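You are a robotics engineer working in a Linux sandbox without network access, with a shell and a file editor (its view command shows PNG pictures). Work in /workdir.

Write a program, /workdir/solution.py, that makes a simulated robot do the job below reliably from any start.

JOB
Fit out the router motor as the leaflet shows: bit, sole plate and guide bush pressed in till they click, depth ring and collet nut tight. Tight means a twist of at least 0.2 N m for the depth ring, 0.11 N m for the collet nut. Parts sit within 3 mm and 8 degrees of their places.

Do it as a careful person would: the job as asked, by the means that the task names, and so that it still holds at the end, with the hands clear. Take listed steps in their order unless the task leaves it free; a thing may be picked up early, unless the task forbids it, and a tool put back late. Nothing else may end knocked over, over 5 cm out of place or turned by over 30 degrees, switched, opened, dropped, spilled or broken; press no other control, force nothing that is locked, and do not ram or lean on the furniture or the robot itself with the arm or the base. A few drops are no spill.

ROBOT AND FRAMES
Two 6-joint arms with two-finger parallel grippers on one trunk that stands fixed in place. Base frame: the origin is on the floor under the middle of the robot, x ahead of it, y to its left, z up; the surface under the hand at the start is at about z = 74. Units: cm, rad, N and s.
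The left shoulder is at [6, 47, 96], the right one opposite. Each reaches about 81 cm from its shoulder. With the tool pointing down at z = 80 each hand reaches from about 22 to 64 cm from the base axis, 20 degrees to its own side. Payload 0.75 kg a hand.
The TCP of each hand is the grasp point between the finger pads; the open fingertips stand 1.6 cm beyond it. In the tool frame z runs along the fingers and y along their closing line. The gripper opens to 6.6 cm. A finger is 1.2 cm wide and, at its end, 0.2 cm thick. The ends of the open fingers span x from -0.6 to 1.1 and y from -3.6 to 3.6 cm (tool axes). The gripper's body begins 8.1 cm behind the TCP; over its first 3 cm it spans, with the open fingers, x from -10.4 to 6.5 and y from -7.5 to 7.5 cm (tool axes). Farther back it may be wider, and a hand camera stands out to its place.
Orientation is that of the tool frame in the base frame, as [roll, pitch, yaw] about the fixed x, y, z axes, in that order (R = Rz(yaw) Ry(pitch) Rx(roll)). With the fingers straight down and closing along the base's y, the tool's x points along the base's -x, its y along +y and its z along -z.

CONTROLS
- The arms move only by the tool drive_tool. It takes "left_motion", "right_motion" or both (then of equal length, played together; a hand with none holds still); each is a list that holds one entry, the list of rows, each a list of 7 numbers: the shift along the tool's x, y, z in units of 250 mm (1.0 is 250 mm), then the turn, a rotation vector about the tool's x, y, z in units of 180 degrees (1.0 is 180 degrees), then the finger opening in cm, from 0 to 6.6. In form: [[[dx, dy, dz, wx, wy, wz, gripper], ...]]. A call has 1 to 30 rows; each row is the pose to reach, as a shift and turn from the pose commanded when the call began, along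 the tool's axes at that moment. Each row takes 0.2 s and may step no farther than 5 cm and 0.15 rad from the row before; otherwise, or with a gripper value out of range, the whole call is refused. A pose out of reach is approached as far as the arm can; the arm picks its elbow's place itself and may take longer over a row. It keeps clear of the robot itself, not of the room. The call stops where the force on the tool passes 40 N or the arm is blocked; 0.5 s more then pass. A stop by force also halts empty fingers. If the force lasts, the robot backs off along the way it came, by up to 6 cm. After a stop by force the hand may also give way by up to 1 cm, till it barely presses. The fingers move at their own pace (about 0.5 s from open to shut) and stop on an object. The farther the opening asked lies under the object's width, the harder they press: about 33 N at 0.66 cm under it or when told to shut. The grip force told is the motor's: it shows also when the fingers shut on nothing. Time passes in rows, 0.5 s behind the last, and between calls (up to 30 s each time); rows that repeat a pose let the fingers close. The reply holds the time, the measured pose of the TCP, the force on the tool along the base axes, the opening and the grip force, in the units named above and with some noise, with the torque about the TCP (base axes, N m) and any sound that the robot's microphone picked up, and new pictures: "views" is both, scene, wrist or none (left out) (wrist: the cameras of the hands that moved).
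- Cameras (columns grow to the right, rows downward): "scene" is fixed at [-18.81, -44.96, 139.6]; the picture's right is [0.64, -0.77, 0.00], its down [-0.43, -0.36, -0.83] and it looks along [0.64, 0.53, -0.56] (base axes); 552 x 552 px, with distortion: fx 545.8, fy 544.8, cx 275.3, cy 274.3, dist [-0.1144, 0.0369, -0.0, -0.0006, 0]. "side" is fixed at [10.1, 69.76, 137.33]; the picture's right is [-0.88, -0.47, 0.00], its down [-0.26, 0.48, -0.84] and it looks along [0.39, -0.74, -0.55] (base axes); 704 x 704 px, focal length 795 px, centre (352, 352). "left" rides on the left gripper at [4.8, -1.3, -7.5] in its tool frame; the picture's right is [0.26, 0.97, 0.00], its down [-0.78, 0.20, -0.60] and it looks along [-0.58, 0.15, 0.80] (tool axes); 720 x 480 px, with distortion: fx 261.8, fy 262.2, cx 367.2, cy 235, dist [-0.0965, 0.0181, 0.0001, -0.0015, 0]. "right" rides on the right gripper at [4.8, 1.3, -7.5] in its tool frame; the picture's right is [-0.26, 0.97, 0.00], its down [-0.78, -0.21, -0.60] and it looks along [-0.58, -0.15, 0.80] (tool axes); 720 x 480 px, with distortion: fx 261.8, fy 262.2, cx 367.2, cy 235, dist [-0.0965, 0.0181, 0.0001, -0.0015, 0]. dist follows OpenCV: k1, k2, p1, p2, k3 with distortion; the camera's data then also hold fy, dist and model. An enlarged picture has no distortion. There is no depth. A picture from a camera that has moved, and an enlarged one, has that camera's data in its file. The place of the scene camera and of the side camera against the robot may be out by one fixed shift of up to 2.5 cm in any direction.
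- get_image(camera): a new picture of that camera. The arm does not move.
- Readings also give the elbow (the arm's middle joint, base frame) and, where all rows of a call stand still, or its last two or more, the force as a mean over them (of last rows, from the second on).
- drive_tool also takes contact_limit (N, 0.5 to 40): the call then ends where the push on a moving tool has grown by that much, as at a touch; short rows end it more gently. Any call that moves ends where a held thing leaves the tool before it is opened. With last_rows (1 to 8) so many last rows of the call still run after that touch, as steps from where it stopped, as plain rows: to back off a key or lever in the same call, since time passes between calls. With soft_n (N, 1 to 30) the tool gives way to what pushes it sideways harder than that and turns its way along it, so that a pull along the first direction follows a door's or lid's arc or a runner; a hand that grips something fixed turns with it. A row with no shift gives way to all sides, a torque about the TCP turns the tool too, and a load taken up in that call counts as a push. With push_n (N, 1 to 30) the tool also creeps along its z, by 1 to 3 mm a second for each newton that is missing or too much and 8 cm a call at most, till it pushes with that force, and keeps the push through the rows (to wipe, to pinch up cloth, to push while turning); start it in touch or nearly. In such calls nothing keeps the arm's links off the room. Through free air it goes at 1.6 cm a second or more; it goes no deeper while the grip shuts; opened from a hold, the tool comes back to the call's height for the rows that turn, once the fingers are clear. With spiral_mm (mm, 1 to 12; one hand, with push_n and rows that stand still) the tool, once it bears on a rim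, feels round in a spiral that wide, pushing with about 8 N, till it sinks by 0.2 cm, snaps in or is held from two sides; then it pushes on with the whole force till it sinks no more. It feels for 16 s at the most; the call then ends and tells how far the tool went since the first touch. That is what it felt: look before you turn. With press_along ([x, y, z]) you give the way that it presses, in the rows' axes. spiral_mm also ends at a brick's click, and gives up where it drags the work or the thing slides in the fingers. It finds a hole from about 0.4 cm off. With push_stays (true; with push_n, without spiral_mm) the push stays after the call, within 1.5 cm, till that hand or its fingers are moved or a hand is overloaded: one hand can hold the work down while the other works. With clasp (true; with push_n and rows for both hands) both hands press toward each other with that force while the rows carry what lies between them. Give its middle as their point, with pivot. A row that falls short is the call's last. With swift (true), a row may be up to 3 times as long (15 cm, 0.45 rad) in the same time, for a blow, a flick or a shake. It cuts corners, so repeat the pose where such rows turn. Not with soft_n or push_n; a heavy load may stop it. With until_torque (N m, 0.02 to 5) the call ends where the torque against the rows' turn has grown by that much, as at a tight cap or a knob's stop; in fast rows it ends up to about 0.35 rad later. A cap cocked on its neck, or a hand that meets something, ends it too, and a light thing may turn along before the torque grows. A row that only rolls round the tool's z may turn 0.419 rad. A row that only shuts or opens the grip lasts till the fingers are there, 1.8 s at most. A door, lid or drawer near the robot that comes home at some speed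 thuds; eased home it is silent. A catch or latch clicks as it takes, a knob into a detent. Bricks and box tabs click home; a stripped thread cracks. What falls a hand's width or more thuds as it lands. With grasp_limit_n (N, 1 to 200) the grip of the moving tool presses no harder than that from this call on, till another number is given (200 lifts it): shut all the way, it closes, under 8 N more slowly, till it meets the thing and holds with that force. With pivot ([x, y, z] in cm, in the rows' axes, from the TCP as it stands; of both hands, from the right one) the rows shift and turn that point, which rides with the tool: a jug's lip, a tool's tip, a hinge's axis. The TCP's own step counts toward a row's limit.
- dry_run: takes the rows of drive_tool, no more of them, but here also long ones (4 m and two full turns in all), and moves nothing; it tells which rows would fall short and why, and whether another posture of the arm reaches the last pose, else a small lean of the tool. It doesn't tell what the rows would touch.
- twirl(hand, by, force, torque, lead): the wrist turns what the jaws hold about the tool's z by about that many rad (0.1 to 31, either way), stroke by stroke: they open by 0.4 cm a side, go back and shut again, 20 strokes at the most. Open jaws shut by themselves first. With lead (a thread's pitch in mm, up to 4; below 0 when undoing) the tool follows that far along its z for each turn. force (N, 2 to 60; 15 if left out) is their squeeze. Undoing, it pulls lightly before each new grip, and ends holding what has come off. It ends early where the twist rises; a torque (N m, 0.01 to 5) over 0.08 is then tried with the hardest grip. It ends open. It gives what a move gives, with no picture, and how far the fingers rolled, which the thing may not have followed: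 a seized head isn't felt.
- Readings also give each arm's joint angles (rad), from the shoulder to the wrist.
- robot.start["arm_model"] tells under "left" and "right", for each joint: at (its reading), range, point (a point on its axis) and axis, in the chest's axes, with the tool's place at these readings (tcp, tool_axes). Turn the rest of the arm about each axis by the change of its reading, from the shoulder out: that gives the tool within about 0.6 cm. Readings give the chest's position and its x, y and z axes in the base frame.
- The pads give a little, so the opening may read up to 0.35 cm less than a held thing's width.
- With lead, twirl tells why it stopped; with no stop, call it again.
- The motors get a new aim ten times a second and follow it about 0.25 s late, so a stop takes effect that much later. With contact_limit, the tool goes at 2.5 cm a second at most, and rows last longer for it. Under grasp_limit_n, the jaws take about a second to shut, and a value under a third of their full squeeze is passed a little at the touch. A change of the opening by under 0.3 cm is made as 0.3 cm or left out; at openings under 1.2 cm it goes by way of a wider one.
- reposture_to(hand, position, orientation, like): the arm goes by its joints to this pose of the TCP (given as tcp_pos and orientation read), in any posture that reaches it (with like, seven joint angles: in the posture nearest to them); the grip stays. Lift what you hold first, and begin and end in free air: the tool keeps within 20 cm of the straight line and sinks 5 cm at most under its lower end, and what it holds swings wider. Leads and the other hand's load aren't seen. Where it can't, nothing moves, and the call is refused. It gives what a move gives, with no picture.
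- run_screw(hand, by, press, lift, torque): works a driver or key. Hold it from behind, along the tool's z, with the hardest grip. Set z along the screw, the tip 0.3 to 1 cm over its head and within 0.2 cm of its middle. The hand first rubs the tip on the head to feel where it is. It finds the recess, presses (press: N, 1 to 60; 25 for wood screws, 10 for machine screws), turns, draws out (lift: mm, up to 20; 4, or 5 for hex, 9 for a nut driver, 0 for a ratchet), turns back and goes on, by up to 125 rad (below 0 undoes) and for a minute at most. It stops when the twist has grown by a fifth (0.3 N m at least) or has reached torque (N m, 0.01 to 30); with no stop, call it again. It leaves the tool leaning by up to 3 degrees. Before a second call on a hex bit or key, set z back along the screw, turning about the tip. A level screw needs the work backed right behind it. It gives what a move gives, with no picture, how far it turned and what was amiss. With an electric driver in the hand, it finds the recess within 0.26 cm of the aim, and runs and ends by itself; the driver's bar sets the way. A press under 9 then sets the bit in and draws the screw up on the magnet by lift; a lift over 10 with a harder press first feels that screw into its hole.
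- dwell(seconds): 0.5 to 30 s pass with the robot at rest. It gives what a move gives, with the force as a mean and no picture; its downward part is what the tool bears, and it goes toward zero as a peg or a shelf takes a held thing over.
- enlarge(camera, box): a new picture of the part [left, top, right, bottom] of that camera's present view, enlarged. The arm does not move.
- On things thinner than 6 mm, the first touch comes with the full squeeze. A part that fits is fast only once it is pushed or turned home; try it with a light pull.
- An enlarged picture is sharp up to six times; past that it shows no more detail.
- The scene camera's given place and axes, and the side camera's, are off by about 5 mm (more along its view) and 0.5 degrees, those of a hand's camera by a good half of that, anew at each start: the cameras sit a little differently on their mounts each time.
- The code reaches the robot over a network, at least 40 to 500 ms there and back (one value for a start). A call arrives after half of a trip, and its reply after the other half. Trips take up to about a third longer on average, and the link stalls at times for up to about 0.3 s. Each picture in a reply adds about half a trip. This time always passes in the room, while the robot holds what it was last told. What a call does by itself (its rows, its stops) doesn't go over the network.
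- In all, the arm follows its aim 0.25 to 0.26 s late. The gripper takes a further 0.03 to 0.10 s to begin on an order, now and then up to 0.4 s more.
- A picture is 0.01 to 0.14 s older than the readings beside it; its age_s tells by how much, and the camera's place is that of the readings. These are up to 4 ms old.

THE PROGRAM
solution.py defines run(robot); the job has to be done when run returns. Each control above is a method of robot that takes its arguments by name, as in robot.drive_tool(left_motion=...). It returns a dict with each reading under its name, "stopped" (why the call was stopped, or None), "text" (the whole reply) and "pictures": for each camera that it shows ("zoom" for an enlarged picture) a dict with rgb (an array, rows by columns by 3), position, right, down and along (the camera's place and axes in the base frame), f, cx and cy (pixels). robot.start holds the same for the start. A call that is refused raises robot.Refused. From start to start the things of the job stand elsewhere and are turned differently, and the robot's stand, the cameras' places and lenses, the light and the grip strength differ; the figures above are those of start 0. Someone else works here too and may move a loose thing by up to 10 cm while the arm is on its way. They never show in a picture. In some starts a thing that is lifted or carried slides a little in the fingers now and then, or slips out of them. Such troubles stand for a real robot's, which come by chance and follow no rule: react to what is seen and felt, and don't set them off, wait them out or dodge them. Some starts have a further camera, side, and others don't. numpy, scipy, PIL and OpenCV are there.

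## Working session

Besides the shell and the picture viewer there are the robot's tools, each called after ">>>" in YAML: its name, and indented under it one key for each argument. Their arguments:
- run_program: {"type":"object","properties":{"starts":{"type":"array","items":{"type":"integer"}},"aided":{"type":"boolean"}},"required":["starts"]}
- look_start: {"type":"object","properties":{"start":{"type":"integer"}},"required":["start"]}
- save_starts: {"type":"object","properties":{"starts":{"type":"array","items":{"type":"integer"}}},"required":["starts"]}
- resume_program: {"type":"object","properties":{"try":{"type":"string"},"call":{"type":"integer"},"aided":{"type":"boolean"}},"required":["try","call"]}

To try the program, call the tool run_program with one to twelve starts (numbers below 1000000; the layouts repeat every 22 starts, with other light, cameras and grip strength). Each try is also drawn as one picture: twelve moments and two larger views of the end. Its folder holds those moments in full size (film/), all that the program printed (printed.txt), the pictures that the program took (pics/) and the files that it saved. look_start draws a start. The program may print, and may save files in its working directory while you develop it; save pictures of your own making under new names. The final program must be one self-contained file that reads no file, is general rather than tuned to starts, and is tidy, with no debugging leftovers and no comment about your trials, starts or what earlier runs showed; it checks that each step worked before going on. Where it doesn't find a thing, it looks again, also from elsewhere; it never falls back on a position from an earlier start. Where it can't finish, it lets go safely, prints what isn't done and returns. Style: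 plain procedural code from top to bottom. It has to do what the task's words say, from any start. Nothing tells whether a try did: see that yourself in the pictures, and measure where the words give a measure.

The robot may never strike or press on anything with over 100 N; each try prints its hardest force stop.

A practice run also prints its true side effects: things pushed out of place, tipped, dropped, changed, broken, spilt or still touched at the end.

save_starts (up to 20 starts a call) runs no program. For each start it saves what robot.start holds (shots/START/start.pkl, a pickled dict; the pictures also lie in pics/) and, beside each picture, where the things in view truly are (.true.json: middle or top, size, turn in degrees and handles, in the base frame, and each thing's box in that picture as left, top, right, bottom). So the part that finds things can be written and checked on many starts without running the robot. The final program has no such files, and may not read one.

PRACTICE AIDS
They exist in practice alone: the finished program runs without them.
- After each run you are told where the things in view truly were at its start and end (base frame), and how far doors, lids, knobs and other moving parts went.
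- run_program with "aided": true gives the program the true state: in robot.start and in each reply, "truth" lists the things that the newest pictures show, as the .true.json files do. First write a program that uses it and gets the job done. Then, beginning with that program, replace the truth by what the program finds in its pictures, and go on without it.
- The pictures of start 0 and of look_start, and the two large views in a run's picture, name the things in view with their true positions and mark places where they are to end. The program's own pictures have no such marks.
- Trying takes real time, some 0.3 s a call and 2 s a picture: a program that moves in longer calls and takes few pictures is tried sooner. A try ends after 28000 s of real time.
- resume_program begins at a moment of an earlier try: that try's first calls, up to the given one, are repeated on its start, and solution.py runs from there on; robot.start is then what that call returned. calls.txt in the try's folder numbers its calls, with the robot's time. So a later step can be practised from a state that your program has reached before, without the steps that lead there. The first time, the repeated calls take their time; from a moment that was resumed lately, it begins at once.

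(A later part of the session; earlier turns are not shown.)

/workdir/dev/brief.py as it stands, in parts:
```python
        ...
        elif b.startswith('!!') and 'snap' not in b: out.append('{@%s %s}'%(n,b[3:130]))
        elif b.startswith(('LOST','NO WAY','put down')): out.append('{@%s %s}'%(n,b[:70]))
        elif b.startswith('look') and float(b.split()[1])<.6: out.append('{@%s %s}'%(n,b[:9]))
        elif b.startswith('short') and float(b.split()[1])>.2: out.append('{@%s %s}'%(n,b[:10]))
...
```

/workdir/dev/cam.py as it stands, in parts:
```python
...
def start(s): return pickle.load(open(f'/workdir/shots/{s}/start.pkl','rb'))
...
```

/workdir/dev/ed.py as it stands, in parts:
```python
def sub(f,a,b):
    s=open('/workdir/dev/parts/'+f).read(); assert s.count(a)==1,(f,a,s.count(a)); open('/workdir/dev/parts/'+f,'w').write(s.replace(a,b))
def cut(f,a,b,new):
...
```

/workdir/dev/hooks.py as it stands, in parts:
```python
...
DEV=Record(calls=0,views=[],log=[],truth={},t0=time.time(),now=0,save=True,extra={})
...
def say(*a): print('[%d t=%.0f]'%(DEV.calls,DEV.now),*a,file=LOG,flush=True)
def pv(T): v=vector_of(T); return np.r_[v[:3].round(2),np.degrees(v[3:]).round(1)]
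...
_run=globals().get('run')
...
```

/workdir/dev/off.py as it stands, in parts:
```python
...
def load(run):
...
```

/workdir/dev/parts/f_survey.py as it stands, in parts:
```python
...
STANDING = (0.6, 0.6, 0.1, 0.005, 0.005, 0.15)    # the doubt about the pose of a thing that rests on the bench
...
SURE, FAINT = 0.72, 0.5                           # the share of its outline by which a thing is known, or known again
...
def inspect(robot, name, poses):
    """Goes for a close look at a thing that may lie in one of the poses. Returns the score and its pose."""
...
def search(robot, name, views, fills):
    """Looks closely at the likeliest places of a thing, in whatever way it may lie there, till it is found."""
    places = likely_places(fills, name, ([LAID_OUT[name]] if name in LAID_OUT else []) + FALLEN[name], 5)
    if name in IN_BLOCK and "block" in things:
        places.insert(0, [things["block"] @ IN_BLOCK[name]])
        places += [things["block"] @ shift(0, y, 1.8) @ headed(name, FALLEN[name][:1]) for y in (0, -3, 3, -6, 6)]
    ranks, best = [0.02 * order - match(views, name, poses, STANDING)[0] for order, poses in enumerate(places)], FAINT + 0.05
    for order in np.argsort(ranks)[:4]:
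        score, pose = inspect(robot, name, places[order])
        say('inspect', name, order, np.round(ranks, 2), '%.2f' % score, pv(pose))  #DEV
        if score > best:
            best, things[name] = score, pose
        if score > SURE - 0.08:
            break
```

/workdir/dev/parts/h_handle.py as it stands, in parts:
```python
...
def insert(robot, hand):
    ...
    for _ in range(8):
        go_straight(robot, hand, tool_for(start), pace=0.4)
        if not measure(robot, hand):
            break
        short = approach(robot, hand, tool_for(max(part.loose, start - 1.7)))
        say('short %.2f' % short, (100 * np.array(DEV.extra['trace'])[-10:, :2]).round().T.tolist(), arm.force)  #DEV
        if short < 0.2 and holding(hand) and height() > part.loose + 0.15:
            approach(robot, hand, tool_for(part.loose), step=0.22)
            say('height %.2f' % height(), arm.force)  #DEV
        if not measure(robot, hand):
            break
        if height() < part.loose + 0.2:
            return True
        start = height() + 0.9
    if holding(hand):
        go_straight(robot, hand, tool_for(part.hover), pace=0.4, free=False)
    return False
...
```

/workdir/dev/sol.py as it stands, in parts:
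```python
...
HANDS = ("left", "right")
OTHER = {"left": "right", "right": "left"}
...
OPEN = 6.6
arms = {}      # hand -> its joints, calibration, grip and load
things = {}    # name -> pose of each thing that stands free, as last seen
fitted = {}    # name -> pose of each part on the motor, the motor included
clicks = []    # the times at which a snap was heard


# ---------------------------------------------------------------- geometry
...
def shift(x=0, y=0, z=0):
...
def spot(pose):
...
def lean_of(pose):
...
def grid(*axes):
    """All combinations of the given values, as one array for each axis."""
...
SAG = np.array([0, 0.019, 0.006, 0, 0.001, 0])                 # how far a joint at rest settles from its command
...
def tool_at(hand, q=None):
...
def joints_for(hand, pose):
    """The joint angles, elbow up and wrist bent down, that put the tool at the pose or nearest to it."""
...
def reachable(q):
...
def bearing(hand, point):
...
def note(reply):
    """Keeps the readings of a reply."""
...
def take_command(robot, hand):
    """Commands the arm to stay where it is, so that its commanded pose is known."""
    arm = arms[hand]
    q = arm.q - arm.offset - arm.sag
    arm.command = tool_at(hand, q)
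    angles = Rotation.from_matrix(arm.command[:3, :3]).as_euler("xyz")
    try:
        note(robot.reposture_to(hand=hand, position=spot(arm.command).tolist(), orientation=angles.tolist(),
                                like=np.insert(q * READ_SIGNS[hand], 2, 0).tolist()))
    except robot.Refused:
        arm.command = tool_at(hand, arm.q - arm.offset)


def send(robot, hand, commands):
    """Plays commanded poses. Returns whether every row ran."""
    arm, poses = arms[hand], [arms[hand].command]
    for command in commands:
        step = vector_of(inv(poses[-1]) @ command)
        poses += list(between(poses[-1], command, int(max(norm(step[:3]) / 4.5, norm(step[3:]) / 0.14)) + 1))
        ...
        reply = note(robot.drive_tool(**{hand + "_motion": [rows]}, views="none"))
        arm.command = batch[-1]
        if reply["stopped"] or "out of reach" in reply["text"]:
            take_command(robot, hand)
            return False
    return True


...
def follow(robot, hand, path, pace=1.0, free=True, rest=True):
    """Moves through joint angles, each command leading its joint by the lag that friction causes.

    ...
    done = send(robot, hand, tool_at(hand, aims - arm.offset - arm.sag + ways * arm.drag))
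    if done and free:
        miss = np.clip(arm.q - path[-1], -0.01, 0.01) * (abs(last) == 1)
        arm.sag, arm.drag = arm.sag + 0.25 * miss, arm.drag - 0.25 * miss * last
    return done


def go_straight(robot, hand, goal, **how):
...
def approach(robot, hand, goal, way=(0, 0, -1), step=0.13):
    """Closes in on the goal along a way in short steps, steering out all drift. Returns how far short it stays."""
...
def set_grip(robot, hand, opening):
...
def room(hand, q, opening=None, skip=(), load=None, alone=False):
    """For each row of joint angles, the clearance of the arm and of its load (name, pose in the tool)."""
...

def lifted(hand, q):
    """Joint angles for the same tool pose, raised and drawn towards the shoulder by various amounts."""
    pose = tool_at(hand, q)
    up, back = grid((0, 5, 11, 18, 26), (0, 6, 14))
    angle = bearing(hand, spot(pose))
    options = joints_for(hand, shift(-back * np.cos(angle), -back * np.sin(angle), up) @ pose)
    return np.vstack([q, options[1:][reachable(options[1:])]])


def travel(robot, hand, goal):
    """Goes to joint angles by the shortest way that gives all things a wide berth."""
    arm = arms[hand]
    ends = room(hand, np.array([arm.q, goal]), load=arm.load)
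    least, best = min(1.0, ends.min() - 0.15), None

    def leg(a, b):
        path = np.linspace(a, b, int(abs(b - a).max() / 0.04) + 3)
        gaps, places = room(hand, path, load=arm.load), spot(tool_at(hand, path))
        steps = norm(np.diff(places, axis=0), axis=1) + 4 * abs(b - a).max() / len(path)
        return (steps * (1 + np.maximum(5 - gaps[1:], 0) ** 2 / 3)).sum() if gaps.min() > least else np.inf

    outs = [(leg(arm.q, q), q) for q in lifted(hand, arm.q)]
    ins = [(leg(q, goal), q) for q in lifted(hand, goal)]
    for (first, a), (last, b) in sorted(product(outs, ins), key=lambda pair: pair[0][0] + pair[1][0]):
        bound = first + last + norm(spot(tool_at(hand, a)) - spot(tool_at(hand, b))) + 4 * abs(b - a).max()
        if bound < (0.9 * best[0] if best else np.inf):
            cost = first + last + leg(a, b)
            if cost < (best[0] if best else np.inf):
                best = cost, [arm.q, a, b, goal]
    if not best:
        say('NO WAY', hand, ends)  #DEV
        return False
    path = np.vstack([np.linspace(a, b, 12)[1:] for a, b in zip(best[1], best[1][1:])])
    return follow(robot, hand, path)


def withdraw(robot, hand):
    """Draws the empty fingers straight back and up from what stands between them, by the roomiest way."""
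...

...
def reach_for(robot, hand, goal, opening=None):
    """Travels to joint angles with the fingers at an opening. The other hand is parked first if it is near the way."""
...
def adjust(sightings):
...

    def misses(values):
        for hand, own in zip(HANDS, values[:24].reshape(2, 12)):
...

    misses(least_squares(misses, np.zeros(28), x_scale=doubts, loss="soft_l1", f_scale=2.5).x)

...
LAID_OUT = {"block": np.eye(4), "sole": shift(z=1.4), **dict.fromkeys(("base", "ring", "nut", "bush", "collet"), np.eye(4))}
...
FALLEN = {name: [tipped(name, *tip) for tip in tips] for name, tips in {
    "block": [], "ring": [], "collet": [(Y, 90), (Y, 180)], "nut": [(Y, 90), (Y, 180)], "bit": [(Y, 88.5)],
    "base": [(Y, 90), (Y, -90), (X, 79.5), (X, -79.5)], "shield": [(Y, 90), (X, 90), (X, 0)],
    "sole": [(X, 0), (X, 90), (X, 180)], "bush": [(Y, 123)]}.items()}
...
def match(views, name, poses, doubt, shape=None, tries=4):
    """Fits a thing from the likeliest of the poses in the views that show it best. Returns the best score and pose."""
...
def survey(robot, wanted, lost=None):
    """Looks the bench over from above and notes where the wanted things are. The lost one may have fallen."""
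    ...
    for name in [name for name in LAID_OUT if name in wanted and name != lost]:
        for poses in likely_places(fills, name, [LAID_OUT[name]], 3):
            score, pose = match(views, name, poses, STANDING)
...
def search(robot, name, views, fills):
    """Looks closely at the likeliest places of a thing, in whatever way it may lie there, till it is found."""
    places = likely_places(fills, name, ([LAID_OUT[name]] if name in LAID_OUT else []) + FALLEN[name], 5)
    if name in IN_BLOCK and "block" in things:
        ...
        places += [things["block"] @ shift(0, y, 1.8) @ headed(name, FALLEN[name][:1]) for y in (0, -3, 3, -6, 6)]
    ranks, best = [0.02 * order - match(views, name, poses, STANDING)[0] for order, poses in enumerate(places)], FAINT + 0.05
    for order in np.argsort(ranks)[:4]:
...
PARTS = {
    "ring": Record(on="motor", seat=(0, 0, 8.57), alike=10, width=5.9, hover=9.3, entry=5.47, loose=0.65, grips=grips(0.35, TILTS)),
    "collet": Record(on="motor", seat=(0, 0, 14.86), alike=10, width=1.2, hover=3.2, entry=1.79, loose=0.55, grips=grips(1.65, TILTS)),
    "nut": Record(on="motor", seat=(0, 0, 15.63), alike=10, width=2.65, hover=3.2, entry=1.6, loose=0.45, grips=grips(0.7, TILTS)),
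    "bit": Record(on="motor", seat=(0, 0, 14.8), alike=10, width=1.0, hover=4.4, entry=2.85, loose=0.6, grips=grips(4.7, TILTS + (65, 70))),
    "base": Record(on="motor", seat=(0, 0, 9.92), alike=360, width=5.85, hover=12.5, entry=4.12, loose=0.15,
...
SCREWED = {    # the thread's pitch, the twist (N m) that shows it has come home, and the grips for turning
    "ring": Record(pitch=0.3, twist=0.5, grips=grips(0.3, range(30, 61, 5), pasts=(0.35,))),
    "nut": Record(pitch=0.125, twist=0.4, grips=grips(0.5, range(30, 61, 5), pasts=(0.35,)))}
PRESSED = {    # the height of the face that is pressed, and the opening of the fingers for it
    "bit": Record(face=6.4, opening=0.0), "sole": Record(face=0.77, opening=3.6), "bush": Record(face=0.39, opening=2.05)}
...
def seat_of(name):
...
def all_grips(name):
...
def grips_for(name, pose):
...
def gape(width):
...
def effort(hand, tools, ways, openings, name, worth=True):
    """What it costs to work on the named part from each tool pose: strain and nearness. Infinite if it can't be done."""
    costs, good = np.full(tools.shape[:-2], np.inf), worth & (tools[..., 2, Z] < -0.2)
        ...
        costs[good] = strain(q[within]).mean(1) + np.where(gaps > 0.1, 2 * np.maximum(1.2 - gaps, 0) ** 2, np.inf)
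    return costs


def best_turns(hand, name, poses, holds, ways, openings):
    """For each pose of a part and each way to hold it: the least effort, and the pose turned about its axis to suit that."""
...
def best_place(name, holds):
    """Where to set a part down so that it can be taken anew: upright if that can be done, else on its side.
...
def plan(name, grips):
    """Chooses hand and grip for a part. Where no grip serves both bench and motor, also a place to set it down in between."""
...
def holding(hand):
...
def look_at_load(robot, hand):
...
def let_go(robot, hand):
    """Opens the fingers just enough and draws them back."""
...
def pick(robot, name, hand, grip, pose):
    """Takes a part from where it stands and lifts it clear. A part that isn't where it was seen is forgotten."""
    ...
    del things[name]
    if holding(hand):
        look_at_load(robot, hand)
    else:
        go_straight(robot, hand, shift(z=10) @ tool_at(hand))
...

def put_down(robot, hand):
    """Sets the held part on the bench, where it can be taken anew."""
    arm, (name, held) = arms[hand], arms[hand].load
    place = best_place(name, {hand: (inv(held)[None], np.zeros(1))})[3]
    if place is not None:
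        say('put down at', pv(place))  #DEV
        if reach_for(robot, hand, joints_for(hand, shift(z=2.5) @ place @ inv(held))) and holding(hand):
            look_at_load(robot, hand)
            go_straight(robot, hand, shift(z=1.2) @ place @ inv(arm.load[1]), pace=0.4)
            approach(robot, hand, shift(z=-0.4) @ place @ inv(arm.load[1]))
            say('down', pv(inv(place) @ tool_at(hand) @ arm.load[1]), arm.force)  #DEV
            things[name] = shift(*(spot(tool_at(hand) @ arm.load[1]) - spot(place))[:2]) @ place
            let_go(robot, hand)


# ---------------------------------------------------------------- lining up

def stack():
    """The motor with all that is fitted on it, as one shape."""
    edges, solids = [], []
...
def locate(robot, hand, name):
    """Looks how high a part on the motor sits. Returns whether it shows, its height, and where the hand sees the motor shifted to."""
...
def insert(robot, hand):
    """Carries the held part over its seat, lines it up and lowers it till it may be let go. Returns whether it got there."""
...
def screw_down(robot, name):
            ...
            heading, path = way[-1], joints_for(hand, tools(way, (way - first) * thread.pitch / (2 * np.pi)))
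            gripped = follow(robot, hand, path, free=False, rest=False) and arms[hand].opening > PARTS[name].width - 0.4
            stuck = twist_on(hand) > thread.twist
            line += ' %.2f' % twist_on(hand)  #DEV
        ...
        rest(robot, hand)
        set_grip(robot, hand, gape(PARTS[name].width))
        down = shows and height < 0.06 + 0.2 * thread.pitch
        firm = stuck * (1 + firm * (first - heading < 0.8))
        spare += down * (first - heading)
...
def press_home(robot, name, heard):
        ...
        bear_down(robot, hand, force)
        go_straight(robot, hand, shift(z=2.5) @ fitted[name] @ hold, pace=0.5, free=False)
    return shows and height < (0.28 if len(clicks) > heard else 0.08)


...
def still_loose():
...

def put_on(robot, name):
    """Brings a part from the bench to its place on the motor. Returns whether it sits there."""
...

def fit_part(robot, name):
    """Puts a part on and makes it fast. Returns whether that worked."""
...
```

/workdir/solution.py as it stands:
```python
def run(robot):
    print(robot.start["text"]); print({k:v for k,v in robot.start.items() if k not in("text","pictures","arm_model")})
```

```bash
cd /workdir/dev; cat ed.py; cat > /tmp/e.py <<'E'
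import sys; sys.path.insert(0,'/workdir/dev')
from ed import *
sub('c_arms.py','''        arm.command = batch[-1]
        if reply["stopped"] or''','''        arm.command = batch[-1]
        if "left the tool" in reply["text"]:
            arm.load = None
        if reply["stopped"] or''')
sub('c_arms.py','''    """Commands the arm to stay where it is, so that its commanded pose is known."""''',
'''    """Commands the arm to stay where it is, so that its commanded pose is known. A stop or an overload changes that pose."""''')
sub('c_arms.py','''    if done and free:
        miss =''','''    if done and free and norm(spot(tool_at(hand)) - spot(tool_at(hand, path[-1]))) > 1.3:
        say('ADRIFT', hand, arm.q - path[-1])  #DEV
        take_command(robot, hand)
    elif done and free:
        miss =''')
sub('c_arms.py','''        arm.sag, arm.drag = arm.sag + 0.25 * miss, arm.drag - 0.25 * miss * last
''','''        arm.sag, arm.drag = np.clip(arm.sag + 0.25 * miss, SAG - 0.015, SAG + 0.015), arm.drag - 0.25 * miss * last
''')
cut('c_arms.py','def lifted(hand, q):','def withdraw(','''def lifted(hand, q):
    """Joint angles for the same tool pose, raised and drawn towards the shoulder by various amounts."""
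    pose = tool_at(hand, q)
    up, back = grid((0, 5, 11, 18, 26), (0, 6, 14, -5))
    angle = bearing(hand, spot(pose))
    options = joints_for(hand, shift(-back * np.cos(angle), -back * np.sin(angle), up) @ pose)
    return np.vstack([q, options[1:][reachable(options[1:])]])


def route(hand, goal, least):
    """The corners of the shortest way to joint angles that gives all things a wide berth, and never less than the least."""
    arm, best = arms[hand], (np.inf, None)

    def leg(a, b):
        path = np.linspace(a, b, int(abs(b - a).max() / 0.04) + 3)
        gaps, places = room(hand, path, load=arm.load), spot(tool_at(hand, path))
        steps = norm(np.diff(places, axis=0), axis=1) + 4 * abs(b - a).max() / len(path)
        return (steps * (1 + np.maximum(5 - gaps[1:], 0) ** 2 / 3)).sum() if gaps.min() > least else np.inf

    outs = [(leg(arm.q, q), q) for q in lifted(hand, arm.q)]
    ins = [(leg(q, goal), q) for q in lifted(hand, goal)]
    for (first, a), (last, b) in sorted(product(outs, ins), key=lambda pair: pair[0][0] + pair[1][0]):
        if first + last + norm(spot(tool_at(hand, a)) - spot(tool_at(hand, b))) + 4 * abs(b - a).max() < 0.9 * best[0]:
            best = min(best, (first + last + leg(a, b), [arm.q, a, b, goal]), key=lambda way: way[0])
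    return best[1]


def travel(robot, hand, goal):
    """Goes to joint angles, by a tighter way if there is no roomy one. Returns whether it got there."""
    ends = room(hand, np.array([arms[hand].q, goal]), load=arms[hand].load).min()
    corners = route(hand, goal, min(1.0, ends - 0.15)) or route(hand, goal, min(0.3, ends - 0.3))
    if not corners: say('NO WAY', hand, ends)  #DEV
    return corners is not None and follow(robot, hand, np.vstack([np.linspace(a, b, 12)[1:] for a, b in zip(corners, corners[1:])]))


''')
sub('a_geometry.py','''clicks = []    # the times at which a snap was heard
''','''clicks = []    # the times at which a snap was heard
misses = []    # hand and tool pose of each grip that came to nothing
''')
sub('e_calibrate.py','def misses(values):','def misfits(values):')
sub('e_calibrate.py','misses(least_squares(misses,','misfits(least_squares(misfits,')
sub('g_plan.py','''    return costs


def best_turns''','''    for tool in (tool for missed_by, tool in misses if missed_by == hand):
        costs += 4 * np.exp(-norm((tools - tool)[..., :3, 2:] * (4, 0.3), axis=(-2, -1)) ** 2)
    return costs


def best_turns''')
sub('g_plan.py','"nut": Record(pitch=0.125, twist=0.4,','"nut": Record(pitch=0.125, twist=0.3,')
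sub('g_plan.py','''strain and nearness. Infinite if it can't be done."""''','''strain, nearness and past misses. Infinite if it can't be done."""''')
sub('f_survey.py','[LAID_OUT[name]], 3):','[LAID_OUT[name]], 5):')
sub('f_survey.py','+ FALLEN[name], 5)','+ FALLEN[name], 9)')
sub('f_survey.py','[0.02 * order - match(','[0.01 * order - match(')
sub('h_handle.py','''            gripped = follow(robot, hand, path, free=False, rest=False) and arms[hand].opening > PARTS[name].width - 0.4
''','''            turned = follow(robot, hand, path, free=False, rest=False)
            gripped = turned and arms[hand].opening > PARTS[name].width - 0.4 and norm(arms[hand].force) < 28
''')
sub('h_handle.py','''        set_grip(robot, hand, gape(PARTS[name].width))
        down =''','''        set_grip(robot, hand, gape(PARTS[name].width))
        take_command(robot, hand)
        down =''')
sub('h_handle.py','''        go_straight(robot, hand, shift(z=2.5) @ fitted[name] @ hold, pace=0.5, free=False)
''','''        go_straight(robot, hand, shift(z=2.5) @ fitted[name] @ hold, pace=0.5, free=False)
        take_command(robot, hand)
''')
cut('h_handle.py','def put_on(robot, name):','def fit_part(','''def fetch(robot, name):
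    """Finds a part and picks it up. If that grip won't serve at the motor, sets it down again at a handier place."""
    if name not in things:
        survey(robot, still_loose(), name)
        say('survey', {key: pv(pose)[[0, 1, 5]].tolist() for key, pose in things.items()})  #DEV
    job = name in things and (plan(name, grips_for(name, things[name])) or plan(name, all_grips(name)))
    say('PLAN', name, job and ("%.1f" % job.cost, job.hand, 'tilt %.0f' % np.degrees(np.pi - lean_of(job.grip)), 'via bench' * (job.place is not None)))  #DEV
    if not job:
        things.pop(name, None)
    elif not pick(robot, name, job.hand, job.grip, job.pose):
        misses.append((job.hand, job.pose @ job.grip))
    elif job.place is not None:
        put_down(robot, job.hand)


def put_on(robot, name):
    """Brings a part from the bench to its place on the motor. Returns whether it sits there."""
    if not any(map(holding, HANDS)):
        fetch(robot, name)
    hand = next(filter(holding, HANDS), None)
    if hand is None:
        return False
    if not insert(robot, hand):
        put_down(robot, hand)
        return False
    height = (tool_at(hand) @ arms[hand].load[1])[2, 3] - seat_of(name)[2, 3]
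    fitted[name] = seat_of(name) @ shift(z=height)
    let_go(robot, hand)
    for viewer in (OTHER[hand], hand):
        shows, height, _ = locate(robot, viewer, name)
        if shows and height < (PARTS[name].loose + 0.3 if name in SCREWED or name in PRESSED else 0.28):
            return True
    things[name] = fitted.pop(name)
    return False


''')
sub('h_handle.py','''        if holding(hand):
            put_down(robot, hand)
        park''','''        put_down(robot, hand)
        park''')
cut('h_handle.py','def put_down(robot, hand):','# ---------------------------------------------------------------- lining up','''def put_down(robot, hand):
    """Sets what the hand holds on the bench, where it can be taken anew."""
    if not holding(hand):
        return
    arm, (name, held) = arms[hand], arms[hand].load
    place = best_place(name, {hand: (inv(held)[None], np.zeros(1))})[3]
    say('put down at', place is not None and pv(place))  #DEV
    if place is None or not reach_for(robot, hand, joints_for(hand, shift(z=2.5) @ place @ inv(held))) or not holding(hand):
        return
    look_at_load(robot, hand)
    held = arm.load[1]
    go_straight(robot, hand, shift(z=1.2) @ place @ inv(held), pace=0.4)
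    approach(robot, hand, shift(z=-0.4) @ place @ inv(held))
    say('down', pv(inv(place) @ tool_at(hand) @ held), arm.force)  #DEV
    things[name] = shift(*(spot(tool_at(hand) @ held) - spot(place))[:2]) @ place
    let_go(robot, hand)


''')
E
python /tmp/e.py; python build.py; grep -n "arm.load\|\.load" sol.py
```

```text
def sub(f,a,b):
    s=open('/workdir/dev/parts/'+f).read(); assert s.count(a)==1,(f,a,s.count(a)); open('/workdir/dev/parts/'+f,'w').write(s.replace(a,b))
def cut(f,a,b,new):
    s=open('/workdir/dev/parts/'+f).read(); i=s.index(a); j=s.index(b,i) if b else len(s); open('/workdir/dev/parts/'+f,'w').write(s[:i]+new+s[j:])
348:            arm.load = None
515:        gaps, places = room(hand, path, load=arm.load), spot(tool_at(hand, path))
529:    ends = room(hand, np.array([arms[hand].q, goal]), load=arms[hand].load).min()
1216:    if arm.load and arm.opening < 0.3 * PARTS[arm.load[0]].width:
1217:        say('LOST', arm.load[0], pv(tool_at(hand)))  #DEV
1218:        arm.load = None
1219:    return arm.load is not None
1234:    arm, (name, held) = arms[hand], arms[hand].load
1243:        arm.load = name, inv(tool) @ pose
1248:    name, held = arms[hand].load
1255:    arms[hand].load = None
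1277:            arm.load = name, inv(tool_at(hand)) @ pose
1294:    arm, (name, held) = arms[hand], arms[hand].load
1300:    held = arm.load[1]
1361:    name, held = arms[hand].load
1385:    arm, name = arms[hand], arms[hand].load[0]
1386:    part, (costs, seats) = PARTS[name], fitting(hand, name, inv(arm.load[1])[None])
1389:        return seats[0] @ shift(z=height) @ inv(arm.load[1])
1392:        return (inv(seats[0]) @ tool_at(hand) @ arm.load[1])[2, 3]
1533:    height = (tool_at(hand) @ arms[hand].load[1])[2, 3] - seat_of(name)[2, 3]
```

```bash
cd /workdir/dev; cat > /tmp/e.py <<'E'
import sys; sys.path.insert(0,'/workdir/dev')
from ed import *
sub('h_handle.py',"say('height %.2f' % height(), arm.force)","say('height %.2f' % (height() if arm.load else 99), arm.force)")
cut('f_survey.py','    ranks, best = [',None,'''    ranks, best = [0.01 * order - match(views, name, poses, STANDING)[0] for order, poses in enumerate(places)], FAINT + 0.05
    places = [places[order] for order in np.argsort(ranks)[:4]]
    if name in PARTS and PARTS[name].on in fitted:
        places.append([seat_of(name)])
    for poses in places:
        score, pose = inspect(robot, name, poses)
        say('inspect', name, np.round(ranks, 2), '%.2f' % score, pv(pose))  #DEV
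        if score > best:
            best, things[name] = score, pose
        if score > SURE - 0.08:
            break
''')
E
python /tmp/e.py; python build.py; cat x18.py; grep -h -B3 -A1 "left the tool" /workdir/runs/0[23]*/log.txt | cut -c1-170 | grep -v "^--" | tail -50
```

```text
def experiment(robot):
    wake(robot)
    if not calibrate(robot): say('no calibration'); return
    survey(robot,still_loose()); say('survey', {key: pv(pose)[[0, 1, 5]].tolist() for key, pose in things.items()})
    DEV.extra['first']=len(DEV.views); DEV.log.append(dict(kind='survey',upto=len(DEV.views),things=dict(things)))
    rng=np.random.default_rng(int(abs(fitted['motor'][0,3])*1000))
    T={'collet':'collet','base':'router base','shield':'chip shield','ring':'depth ring','nut':'collet nut','bit':'template bit','sole':'sole plate','bush':'guide bush'}
    for name in PARTS:
        if name not in things: continue
        fitted['base']=seat_of('base'); fitted['sole']=seat_of('sole'); keep={k:fitted.pop(k) for k in ('base','sole')}
        if PARTS[name].on!='motor': fitted['base']=keep['base']
        if name=='bush': fitted['sole']=keep['sole']
        job=plan(name)
        if job and pick(robot,name,job.hand,job.grip,job.pose):
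            h=job.hand; a=arms[h]; costs,seats=fitting(h,name,inv(a.load[1])[None])
            goal=joints_for(h,seats[0]@shift(z=PARTS[name].hover)@inv(a.load[1]))
            if not np.isfinite(costs[0]): goal=joints_for(h,shift(z=15)@tool_at(h))
            path=np.linspace(a.q,goal,20); path=path[:int(rng.integers(6,12))]
            ok=room(h,path,load=a.load)>0.5
            if ok[2:].all(): follow(robot,h,path[1:])
            else: go_straight(robot,h,shift(z=7)@tool_at(h))
            at=tool_at(h)@a.load[1]; a.load=None
            set_grip(robot,h,OPEN); note(robot.dwell(seconds=2))
            park(robot,h)
            for c in ('scene',h): robot.get_image(camera=c)
            t=DEV.truth[T[name]]; say('DROP',name,'from',spot(at).round(1),'to',t['centre'],'tilt',t['tilt'],'yaw',t['yaw'],t['foot_top_z'])
            if name=='base': things['lump']=shift(*t['centre'][:2],74); SHAPES['lump']=shape([],[drum(7,0,10)])
        for k in ('base','sole'): fitted.pop(k,None)
    n=len(DEV.views); survey(robot,[]); DEV.log.append(dict(kind='survey',start=n,upto=len(DEV.views),things=dict(things)))
    for c in ('scene',): robot.get_image(camera=c)
    for name in PARTS:
        p=np.array(DEV.truth[T[name]]['centre'],float)
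        if p[2]<70: continue
        for h in HANDS:
            q=viewpoint(h,p,(15,18,22,27))
            if q is not None and reach_for(robot,h,q,OPEN):
                v=look_at(robot,h,p,SHAPES[name].size+1.5); robot.get_image(camera=h)
                DEV.log.append(dict(kind='close',name=name,view=v.index,truth=dict(DEV.truth[T[name]])))
    for h in HANDS: park(robot,h)
    DEV.log.append(dict(kind='truth',truth=dict(DEV.truth)))
[999 t=1442] gripped 1.58 33.3 [ 0.02  0.13 -0.04 -0.2   0.1   0.1 ]
[1001 t=1444] load 0.80 (0.80) open 1.58 slip [-0.09  0.24 -0.04  0.8   0.4  -0.  ] at  []
[1001 t=1444] insert bush right [1.211] heading 30 True
[1002 t=1447] !! drive_tool ['stopped in row 6 (right hand): the held thing left the tool; the commanded pose is now the measured one']
[1003 t=1448] LOST bush [  39.4   -25.72   88.44 -101.4   128.8    26.2 ]
[330 t=502] gripped 2.63 33.2 [-0.1   0.06  0.04 -0.2  -0.3   0.5 ]
[332 t=504] load 0.58 (0.58) open 2.63 slip [ 0.3   0.07 -0.    0.4  -0.6  -0.  ] at  []
[332 t=504] insert nut left [0.71] heading 270 True
[333 t=507] !! drive_tool ['heard: thud', 'stopped in row 7 (left hand): the held thing left the tool; the commanded pose is now the measured one']
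[334 t=508] LOST nut [ 38.29   3.88  97.64 104.8  103.7  -38.8 ]
[211 t=401] look 0.77 [ 0.   -0.01  0.02  0.    0.    0.  ]
[223 t=419] gripped 5.70 28.1 [ 0.02  0.05 -0.03  0.1   0.4   0.2 ]
[225 t=422] load 0.79 (0.79) open 5.70 slip [-0.06  0.03 -0.02 -0.1  -0.4   0.1 ] at  []
[226 t=424] !! drive_tool ['stopped in row 7 (left hand): the held thing left the tool; the commanded pose is now the measured one']
[232 t=435] DROP sole from [49.8 11.2 84.5] to [51.5, 14.8, 75.6] tilt 13 yaw -108.0 [74.0, 77.2]
[235 t=443] look 0.76 [ 0.05 -0.12  0.22  0.    0.    0.  ]
[237 t=446] look 0.78 [-0.    0.    0.03  0.    0.   -0.  ]
[247 t=461] gripped 1.55 28.1 [ 0.02  0.06 -0.06  0.1   0.2  -0.  ]
[248 t=463] !! drive_tool ['stopped in row 6 (right hand): the held thing left the tool; the commanded pose is now the measured one']
[249 t=464] LOST bush [ 40.32 -17.01  80.48   0.4  145.6   -0.7 ]
[366 t=514] gripped 2.55 33.4 [-0.15 -0.13  0.06  0.1   0.   -0.2 ]
[368 t=516] load 0.75 (0.75) open 2.55 slip [ 0.28  0.02 -0.13  0.6  -1.5   0.  ] at  []
[368 t=516] insert nut right [1.039] heading 50 True
[369 t=519] !! drive_tool ['stopped in row 5 (right hand): the held thing left the tool; the commanded pose is now the measured one']
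[370 t=520] LOST nut [  28.73    6.89   89.21 -101.6   104.2    40.9 ]
[1361 t=1971] gripped 5.67 33.1 [ 0.06  0.07 -0.4  -0.4   0.1  -0.2 ]
[1363 t=1973] load 0.72 (0.72) open 5.67 slip [-0.08  0.01  0.02  0.1  -0.3   0.1 ] at  []
[1363 t=1973] put down at [ 44.    18.    73.89   0.     0.   150.  ]
[1364 t=1976] !! drive_tool ['stopped in row 4 (left hand): the held thing left the tool; the commanded pose is now the measured one']
[1408 t=2042] inspect sole 0 [-0.55  0.02  0.04 -0.32 -0.19] 0.51 [ 62.59  26.58  74.66 145.5  105.9    0.  ]
[342 t=528] look 0.78 [-0.28  0.01  0.23 -0.    0.   -0.  ]
[344 t=531] look 0.81 [ 0.04 -0.02 -0.01  0.    0.   -0.  ]
[357 t=545] gripped 2.60 27.9 [ 0.03 -0.08 -0.    0.1   0.3   0.3 ]
[358 t=548] !! drive_tool ['stopped in row 6 (left hand): the held thing left the tool; the commanded pose is now the measured one']
[359 t=548] LOST nut [ 49.82  25.79  80.38  94.7  111.3  -33.5 ]
```

```bash
cd /workdir/dev; cat > drops.py <<'E'
def experiment(robot):
    global send,pick
    rng=np.random.default_rng(int(robot.start['pictures']['left']['f']*1e4))
    todo=[str(n) for n in rng.choice(DROPS,COUNT,replace=False)]; say('will drop',todo); armed={}
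    send0,pick0=send,pick
    def pick(robot,name,hand,grip,pose):
        ok=pick0(robot,name,hand,grip,pose)
        if ok and name in todo: todo.remove(name); armed[hand]=int(rng.integers(2,7))
        return ok
    def send(robot,hand,commands):
        a=arms[hand]
        if hand in armed and a.load and len(commands)>8:
            n=armed.pop(hand); name=a.load[0]; send0(robot,hand,commands[:n])
            if a.load: say('DROP',name,pv(tool_at(hand)@a.load[1]))
            a.grip=min(OPEN,a.opening+1.5); send0(robot,hand,[commands[n-1]]*2+list(commands[n:n+1])); note(robot.dwell(seconds=1)); a.load=None; set_grip(robot,hand,0); take_command(robot,hand)
            return False
        return send0(robot,hand,commands)
    _run(robot)
DROPS=list(PARTS); COUNT=3
E
sed -i "s/elif b.startswith(('LOST','NO WAY','put down'))/elif b.startswith(('LOST','NO WAY','put down','DROP','ADRIFT'))/; s/        elif b.startswith('look') and/        elif b.startswith('inspect'): out.append('{i %s}'%re.sub(' +',' ',b.split('] ',1)[1]))\n        elif b.startswith('gripped') and (float(b.split()[1])<.1): out.append('{@%s %s}'%(n,re.sub(' +',' ',b)))\n        elif b.startswith('look') and/" brief.py; python build.py drops.py
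```

```text
(no output)
```

>>> run_program:
  starts: [56,59,44,45,46,47,48,49,50,51,53,54]

```text
start 56: the program ran to its end; ended at 2083 s after 1361 calls; force stops 0; side effects: none; picture: runs/040_start56/film.png
truly, at the start (base frame, cm): collet middle [48.7, -15.0, 75.3], turned -153.0 degrees; router base middle [42.8, 24.6, 78.8], turned 24.0 degrees; chip shield middle [55.8, -22.2, 76.9], turned 5.0 degrees; depth ring middle [46.2, 13.0, 74.7], turned 113.0 degrees; collet nut middle [46.7, 5.2, 75.1], turned 171.0 degrees; template bit middle [55.4, -17.2, 77.6], turned -85.0 degrees; sole plate middle [59.6, 27.2, 75.8], turned -109.0 degrees; guide bush middle [56.7, -33.5, 74.7], turned -82.0 degrees; collet block middle [55.4, -17.2, 74.9], turned -85.0 degrees; sole rest middle [59.6, 27.2, 74.7], turned -109.0 degrees
truly, at the end (base frame, cm): collet middle [57.5, 4.0, 90.1], turned -83.0 degrees; router base middle [42.8, 24.6, 78.8], turned 24.0 degrees; chip shield middle [55.5, -22.5, 76.9], turned 6.0 degrees; depth ring middle [57.5, 4.0, 83.2], turned 96.0 degrees; collet nut middle [57.5, 4.0, 90.7], turned 117.0 degrees; template bit middle [58.9, -10.4, 75.7], turned -147.0 degrees; sole plate middle [59.6, 27.2, 75.8], turned -109.0 degrees; guide bush middle [56.7, -33.5, 74.7], turned -82.0 degrees; collet block middle [54.9, -17.5, 74.9], turned -84.0 degrees; sole rest middle [59.6, 27.2, 74.7], turned -109.0 degrees
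Not done: bit, base, shield, sole, bush

start 59: the program ran to its end; ended at 2036 s after 1198 calls; force stops 0; side effects: none; picture: runs/040_start59/film.png
truly, at the start (base frame, cm): collet middle [47.5, 21.3, 75.3], turned -10.0 degrees; router base middle [33.5, 45.2, 78.8], turned -138.0 degrees; chip shield middle [43.2, -19.4, 76.9], turned 17.0 degrees; depth ring middle [37.4, 26.7, 74.7], turned -124.0 degrees; collet nut middle [49.5, 25.5, 75.1], turned -55.0 degrees; template bit middle [41.7, -14.6, 77.6], turned -73.0 degrees; sole plate middle [49.6, 38.5, 75.8], turned -123.0 degrees; guide bush middle [30.5, -8.0, 74.7], turned 112.0 degrees; sole rest middle [49.6, 38.5, 74.7], turned -123.0 degrees; collet block middle [41.7, -14.6, 74.9], turned -73.0 degrees; leaflet middle [63.5, 8.5, 87.3], turned -92.0 degrees
truly, at the end (base frame, cm): collet middle [42.5, 9.0, 90.1], turned 100.0 degrees; router base middle [33.5, 45.2, 78.8], turned -138.0 degrees; chip shield middle [43.0, -19.6, 76.9], turned 18.0 degrees; depth ring middle [42.5, 9.0, 83.2], turned -158.0 degrees; collet nut middle [42.5, 9.0, 90.7], turned 44.0 degrees; template bit middle [43.7, -8.0, 74.5], turned 19.0 degrees; sole plate middle [49.6, 38.5, 75.8], turned -123.0 degrees; guide bush middle [30.5, -8.0, 74.7], turned 112.0 degrees; sole rest middle [49.6, 38.5, 74.7], turned -123.0 degrees; collet block middle [41.4, -14.9, 74.9], turned -72.0 degrees; scrap tray middle [44.0, -59.5, 75.2], turned -90.0 degrees
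Not done: bit, base, shield, sole, bush

start 44: the program ran to its end; ended at 1671 s after 1202 calls; force stops 0; side effects: none; picture: runs/040_start44/film.png
truly, at the start (base frame, cm): collet middle [40.4, -30.8, 75.3], turned -179.0 degrees; router base middle [31.2, 23.6, 78.8], turned 74.0 degrees; chip shield middle [47.0, -24.7, 76.9], turned -3.0 degrees; depth ring middle [32.5, -0.5, 74.7], turned 117.0 degrees; collet nut middle [33.2, -14.1, 75.1], turned -5.0 degrees; template bit middle [47.2, -19.7, 77.6], turned -93.0 degrees; sole plate middle [47.4, 30.1, 75.8], turned -51.0 degrees; guide bush middle [31.4, -26.0, 74.7], turned -121.0 degrees; collet block middle [47.2, -19.7, 74.9], turned -93.0 degrees; sole rest middle [47.4, 30.1, 74.7], turned -51.0 degrees; leaflet middle [67.1, 4.9, 87.3], turned -96.0 degrees
truly, at the end (base frame, cm): collet middle [47.5, -1.0, 90.1], turned 124.0 degrees; router base middle [47.5, -0.9, 88.7], turned -89.0 degrees; chip shield middle [45.0, -1.0, 90.5], turned 91.0 degrees; depth ring middle [47.5, -1.0, 83.2], turned 83.0 degrees; collet nut middle [47.5, -1.0, 90.7], turned 171.0 degrees; template bit middle [47.5, -1.0, 92.0], turned -122.0 degrees; sole plate middle [47.5, -0.9, 93.4], turned -90.0 degrees; guide bush middle [47.5, -0.9, 94.0], turned 160.0 degrees; sole rest middle [47.4, 30.1, 74.7], turned -51.0 degrees; collet block middle [47.1, -19.9, 74.9], turned -92.0 degrees
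truly, parts that move: door lever turns from 0 (shut) to 40 (open) degrees: -0 at the start, -0 to -0 on the way, -0 at the end
The router is fitted out.

start 45: the program ran to its end; ended at 2039 s after 1204 calls; force stops 0; side effects: none; picture: runs/040_start45/film.png
truly, at the start (base frame, cm): collet middle [32.6, -4.8, 75.3], turned -22.0 degrees; router base middle [38.8, 28.1, 78.8], turned 55.0 degrees; chip shield middle [50.6, -16.8, 76.9], turned -3.0 degrees; depth ring middle [41.6, -8.2, 74.7], turned -176.0 degrees; collet nut middle [32.5, 13.2, 75.1], turned -135.0 degrees; template bit middle [50.9, -11.7, 77.6], turned -93.0 degrees; sole plate middle [57.1, 39.5, 75.8], turned -91.0 degrees; guide bush middle [34.4, 7.6, 74.7], turned -168.0 degrees; collet block middle [50.9, -11.7, 74.9], turned -93.0 degrees
truly, at the end (base frame, cm): collet middle [47.5, 9.0, 90.1], turned 62.0 degrees; router base middle [47.5, 8.9, 88.7], turned -90.0 degrees; chip shield middle [45.0, 8.9, 90.5], turned 91.0 degrees; depth ring middle [47.5, 9.0, 83.2], turned -173.0 degrees; collet nut middle [47.5, 9.0, 90.7], turned 154.0 degrees; template bit middle [47.5, 9.0, 92.0], turned 164.0 degrees; sole plate middle [47.5, 8.9, 93.4], turned -89.0 degrees; guide bush middle [47.5, 8.9, 94.0], turned 153.0 degrees; sole rest middle [57.1, 39.5, 74.7], turned -91.0 degrees; collet block middle [50.4, -12.0, 74.9], turned -93.0 degrees; scrap tray middle [49.0, -59.5, 75.2], turned -90.0 degrees
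The router is fitted out.

start 46: the program ran to its end; ended at 2515 s after 1335 calls; force stops 0; side effects: none; picture: runs/040_start46/film.png
truly, at the start (base frame, cm): collet middle [30.4, -3.4, 75.3], turned -26.0 degrees; router base middle [66.5, 28.8, 78.8], turned -117.0 degrees; chip shield middle [36.8, -27.0, 76.9], turned -11.0 degrees; depth ring middle [49.2, 15.3, 74.7], turned 114.0 degrees; collet nut middle [46.7, -15.1, 75.1], turned -36.0 degrees; template bit middle [37.8, -22.1, 77.6], turned -101.0 degrees; sole plate middle [50.2, 32.1, 75.8], turned -65.0 degrees; guide bush middle [33.2, -9.7, 74.7], turned 0.0 degrees; collet block middle [37.8, -22.1, 74.9], turned -101.0 degrees; sole rest middle [50.2, 32.1, 74.7], turned -65.0 degrees; leaflet middle [69.7, -7.6, 87.3], turned -89.0 degrees
truly, at the end (base frame, cm): collet middle [47.5, -1.0, 90.1], turned 18.0 degrees; router base middle [66.5, 28.8, 78.8], turned -117.0 degrees; chip shield middle [36.7, -27.2, 76.9], turned -10.0 degrees; depth ring middle [47.5, -1.0, 83.2], turned 140.0 degrees; collet nut middle [47.5, -1.0, 90.7], turned 157.0 degrees; template bit middle [47.9, -16.6, 74.5], turned -15.0 degrees; sole plate middle [50.2, 32.1, 75.8], turned -65.0 degrees; guide bush middle [33.2, -9.7, 74.7], turned 0.0 degrees; collet block middle [37.6, -22.2, 74.9], turned -100.0 degrees; sole rest middle [50.2, 32.1, 74.7], turned -65.0 degrees
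truly, parts that move: door lever turns from 0 (shut) to 40 (open) degrees: -0 at the start, -0 to -0 on the way, -0 at the end
Not done: bit, base, shield, sole, bush

start 47: the program ran to its end; ended at 1665 s after 1184 calls; force stops 0; side effects: none; picture: runs/040_start47/film.png
truly, at the start (base frame, cm): collet middle [35.2, -27.9, 75.3], turned 80.0 degrees; router base middle [33.4, 6.1, 78.8], turned 153.0 degrees; chip shield middle [50.6, -26.1, 76.9], turned 10.0 degrees; depth ring middle [49.1, 15.4, 74.7], turned -33.0 degrees; collet nut middle [63.6, -34.6, 75.1], turned -97.0 degrees; template bit middle [49.7, -21.1, 77.6], turned -80.0 degrees; sole plate middle [48.4, 31.1, 75.8], turned -75.0 degrees; guide bush middle [37.7, -21.3, 74.7], turned 123.0 degrees; collet block middle [49.7, -21.1, 74.9], turned -80.0 degrees; sole rest middle [48.4, 31.1, 74.7], turned -75.0 degrees
truly, at the end (base frame, cm): collet middle [47.5, -1.0, 90.1], turned 72.0 degrees; router base middle [47.5, -1.0, 88.7], turned -90.0 degrees; chip shield middle [45.0, -1.0, 90.5], turned 90.0 degrees; depth ring middle [47.5, -1.0, 83.2], turned -48.0 degrees; collet nut middle [47.5, -1.0, 90.7], turned 78.0 degrees; template bit middle [47.4, -1.0, 92.0], turned -143.0 degrees; sole plate middle [47.5, -1.0, 93.4], turned -91.0 degrees; guide bush middle [47.5, -1.0, 94.0], turned 63.0 degrees; sole rest middle [48.4, 31.1, 74.7], turned -75.0 degrees; collet block middle [49.6, -21.6, 74.9], turned -80.0 degrees
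The router is fitted out.

start 48: the program ran to its end; ended at 2380 s after 1395 calls; force stops 0; side effects: none; picture: runs/040_start48/film.png
truly, at the start (base frame, cm): collet middle [32.3, -4.1, 75.3], turned 22.0 degrees; router base middle [34.1, 25.1, 78.8], turned 76.0 degrees; chip shield middle [45.0, -26.0, 76.9], turned 0.0 degrees; depth ring middle [30.3, 10.0, 74.7], turned -145.0 degrees; collet nut middle [31.8, -16.5, 75.1], turned -152.0 degrees; template bit middle [45.0, -21.0, 77.6], turned -90.0 degrees; sole plate middle [47.9, 31.8, 75.8], turned -77.0 degrees; guide bush middle [34.9, -23.5, 74.7], turned -173.0 degrees; collet block middle [45.0, -21.0, 74.9], turned -90.0 degrees; leaflet middle [61.2, 3.7, 87.3], turned -93.0 degrees
truly, at the end (base frame, cm): 
truly, parts that move: door lever turns from 0 (shut) to 40 (open) degrees: -0 at the start, -0 to -0 on the way, -0 at the end
Not done: bit, base, shield, sole, bush

start 49: the program ran to its end; ended at 1695 s after 1159 calls; force stops 0; side effects: none; picture: runs/040_start49/film.png
truly, at the start (base frame, cm): collet middle [56.5, 18.9, 75.3], turned 56.0 degrees; router base middle [46.1, 20.0, 78.8], turned 178.0 degrees; chip shield middle [44.5, -18.6, 76.9], turned 2.0 degrees; depth ring middle [40.3, 33.7, 74.7], turned -45.0 degrees; collet nut middle [49.6, -32.7, 75.1], turned -170.0 degrees; template bit middle [44.3, -13.6, 77.6], turned -88.0 degrees; sole plate middle [50.9, 32.5, 75.8], turned -88.0 degrees; guide bush middle [37.8, 12.7, 74.7], turned -35.0 degrees; collet block middle [44.3, -13.6, 74.9], turned -88.0 degrees; sole rest middle [50.9, 32.5, 74.7], turned -88.0 degrees
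truly, at the end (base frame, cm): collet middle [52.5, 4.0, 90.1], turned 46.0 degrees; router base middle [52.5, 3.9, 88.7], turned -89.0 degrees; chip shield middle [50.0, 3.9, 90.5], turned 91.0 degrees; depth ring middle [52.5, 4.0, 83.2], turned 25.0 degrees; collet nut middle [52.5, 4.0, 90.7], turned -69.0 degrees; template bit middle [52.5, 4.0, 92.0], turned -158.0 degrees; sole plate middle [52.5, 3.9, 93.4], turned -89.0 degrees; guide bush middle [52.5, 3.9, 94.0], turned 37.0 degrees; sole rest middle [50.9, 32.5, 74.7], turned -88.0 degrees; collet block middle [44.1, -13.9, 74.9], turned -88.0 degrees
The router is fitted out.

start 50: the program ran to its end; ended at 1773 s after 1267 calls; force stops 1, the hardest at 40 N; side effects: none; picture: runs/040_start50/film.png
truly, at the start (base frame, cm): collet middle [31.1, -6.9, 75.3], turned -8.0 degrees; router base middle [33.1, 4.9, 78.8], turned 106.0 degrees; chip shield middle [45.4, -24.6, 76.9], turned -5.0 degrees; depth ring middle [37.3, 23.9, 74.7], turned 120.0 degrees; collet nut middle [32.9, -25.2, 75.1], turned -7.0 degrees; template bit middle [45.9, -19.6, 77.6], turned -95.0 degrees; sole plate middle [49.7, 18.7, 75.8], turned -58.0 degrees; guide bush middle [35.6, -31.4, 74.7], turned -75.0 degrees; collet block middle [45.9, -19.6, 74.9], turned -95.0 degrees; sole rest middle [49.7, 18.7, 74.7], turned -58.0 degrees; leaflet middle [68.8, 8.3, 87.3], turned -88.0 degrees
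truly, at the end (base frame, cm): collet middle [47.5, -1.0, 90.1], turned 17.0 degrees; router base middle [47.4, -1.0, 88.7], turned -89.0 degrees; chip shield middle [44.9, -1.1, 90.5], turned 91.0 degrees; depth ring middle [47.5, -1.0, 83.2], turned -131.0 degrees; collet nut middle [47.5, -1.0, 90.7], turned 48.0 degrees; template bit middle [47.5, -1.0, 92.0], turned -100.0 degrees; sole plate middle [47.4, -1.0, 93.4], turned -89.0 degrees; guide bush middle [47.4, -1.0, 94.0], turned -103.0 degrees; collet block middle [45.8, -19.5, 74.9], turned -95.0 degrees; sole rest middle [49.8, 18.8, 74.7], turned -59.0 degrees
The router is fitted out.

start 51: the program ran to its end; ended at 1760 s after 1086 calls; force stops 0; side effects: none; picture: runs/040_start51/film.png
truly, at the start (base frame, cm): collet middle [43.8, -16.3, 75.3], turned -72.0 degrees; router base middle [46.1, 21.6, 78.8], turned 108.0 degrees; chip shield middle [55.2, -16.8, 76.9], turned -7.0 degrees; depth ring middle [56.2, 27.1, 74.7], turned -124.0 degrees; collet nut middle [46.3, -8.5, 75.1], turned -41.0 degrees; template bit middle [55.8, -11.8, 77.6], turned -97.0 degrees; sole plate middle [55.5, 40.8, 75.8], turned -85.0 degrees; guide bush middle [42.6, 9.2, 74.7], turned -171.0 degrees; collet block middle [55.8, -11.8, 74.9], turned -97.0 degrees
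truly, at the end (base frame, cm): collet middle [52.5, 9.0, 90.1], turned -140.0 degrees; router base middle [46.1, 21.6, 78.8], turned 108.0 degrees; chip shield middle [54.9, -17.1, 76.9], turned -6.0 degrees; depth ring middle [52.5, 9.0, 83.2], turned -74.0 degrees; collet nut middle [52.5, 9.0, 90.7], turned -111.0 degrees; template bit middle [68.3, -10.1, 74.5], turned -92.0 degrees; sole plate middle [55.5, 40.8, 75.8], turned -85.0 degrees; guide bush middle [42.6, 9.2, 74.7], turned -171.0 degrees; sole rest middle [55.5, 40.8, 74.7], turned -85.0 degrees
Not done: bit, base, shield, sole, bush

start 53: the program ran to its end; ended at 2367 s after 1273 calls; force stops 0; side effects: none; picture: runs/040_start53/film.png
truly, at the start (base frame, cm): collet middle [30.7, -27.5, 75.3], turned -98.0 degrees; router base middle [45.0, 14.9, 78.8], turned -98.0 degrees; chip shield middle [45.0, -26.9, 76.9], turned 13.0 degrees; depth ring middle [35.5, 13.7, 74.7], turned -8.0 degrees; collet nut middle [31.6, 2.4, 75.1], turned 39.0 degrees; template bit middle [43.9, -22.0, 77.6], turned -77.0 degrees; sole plate middle [31.0, 26.8, 75.8], turned -53.0 degrees; guide bush middle [35.1, -20.3, 74.7], turned 105.0 degrees; collet block middle [43.9, -22.0, 74.9], turned -77.0 degrees; sole rest middle [31.0, 26.8, 74.7], turned -53.0 degrees; leaflet middle [61.1, -7.8, 87.3], turned -90.0 degrees
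truly, at the end (base frame, cm): collet middle [42.5, -1.0, 90.1], turned -90.0 degrees; router base middle [45.0, 14.9, 78.8], turned -98.0 degrees; chip shield middle [45.0, -27.0, 76.9], turned 13.0 degrees; depth ring middle [42.5, -1.0, 83.2], turned 3.0 degrees; collet nut middle [42.5, -1.0, 90.7], turned 31.0 degrees; template bit middle [50.0, -18.6, 74.5], turned -19.0 degrees; sole plate middle [31.0, 26.8, 75.8], turned -53.0 degrees; guide bush middle [35.1, -20.3, 74.7], turned 105.0 degrees; sole rest middle [31.0, 26.8, 74.7], turned -53.0 degrees; collet block middle [43.9, -22.2, 74.9], turned -77.0 degrees
truly, parts that move: door lever turns from 0 (shut) to 40 (open) degrees: -0 at the start, -0 to -0 on the way, -0 at the end
Not done: bit, base, shield, sole, bush

start 54: the program ran to its end; ended at 2164 s after 1267 calls; force stops 0; side effects: none; picture: runs/040_start54/film.png
truly, at the start (base frame, cm): collet middle [38.2, 9.2, 75.3], turned 19.0 degrees; router base middle [37.0, -0.4, 78.8], turned -61.0 degrees; chip shield middle [48.8, -24.8, 76.9], turned -21.0 degrees; depth ring middle [41.2, 18.4, 74.7], turned -178.0 degrees; collet nut middle [50.6, 15.7, 75.1], turned 24.0 degrees; template bit middle [50.6, -20.1, 77.6], turned -111.0 degrees; sole plate middle [46.9, 30.3, 75.8], turned -109.0 degrees; guide bush middle [40.3, -14.2, 74.7], turned -138.0 degrees; sole rest middle [46.9, 30.3, 74.7], turned -109.0 degrees; collet block middle [50.6, -20.1, 74.9], turned -111.0 degrees
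truly, at the end (base frame, cm): collet middle [52.5, 4.0, 90.1], turned 90.0 degrees; router base middle [52.5, 3.9, 88.7], turned -89.0 degrees; chip shield middle [50.0, 4.0, 90.5], turned 91.0 degrees; depth ring middle [52.5, 4.0, 83.2], turned 95.0 degrees; collet nut middle [52.5, 4.0, 90.7], turned 57.0 degrees; template bit middle [52.5, 4.0, 92.0], turned -73.0 degrees; sole plate middle [52.5, 3.9, 93.4], turned -90.0 degrees; guide bush middle [52.5, 3.9, 94.0], turned 160.0 degrees; sole rest middle [46.9, 30.3, 74.7], turned -109.0 degrees; collet block middle [50.0, -20.2, 74.9], turned -110.0 degrees
The router is fitted out.
```

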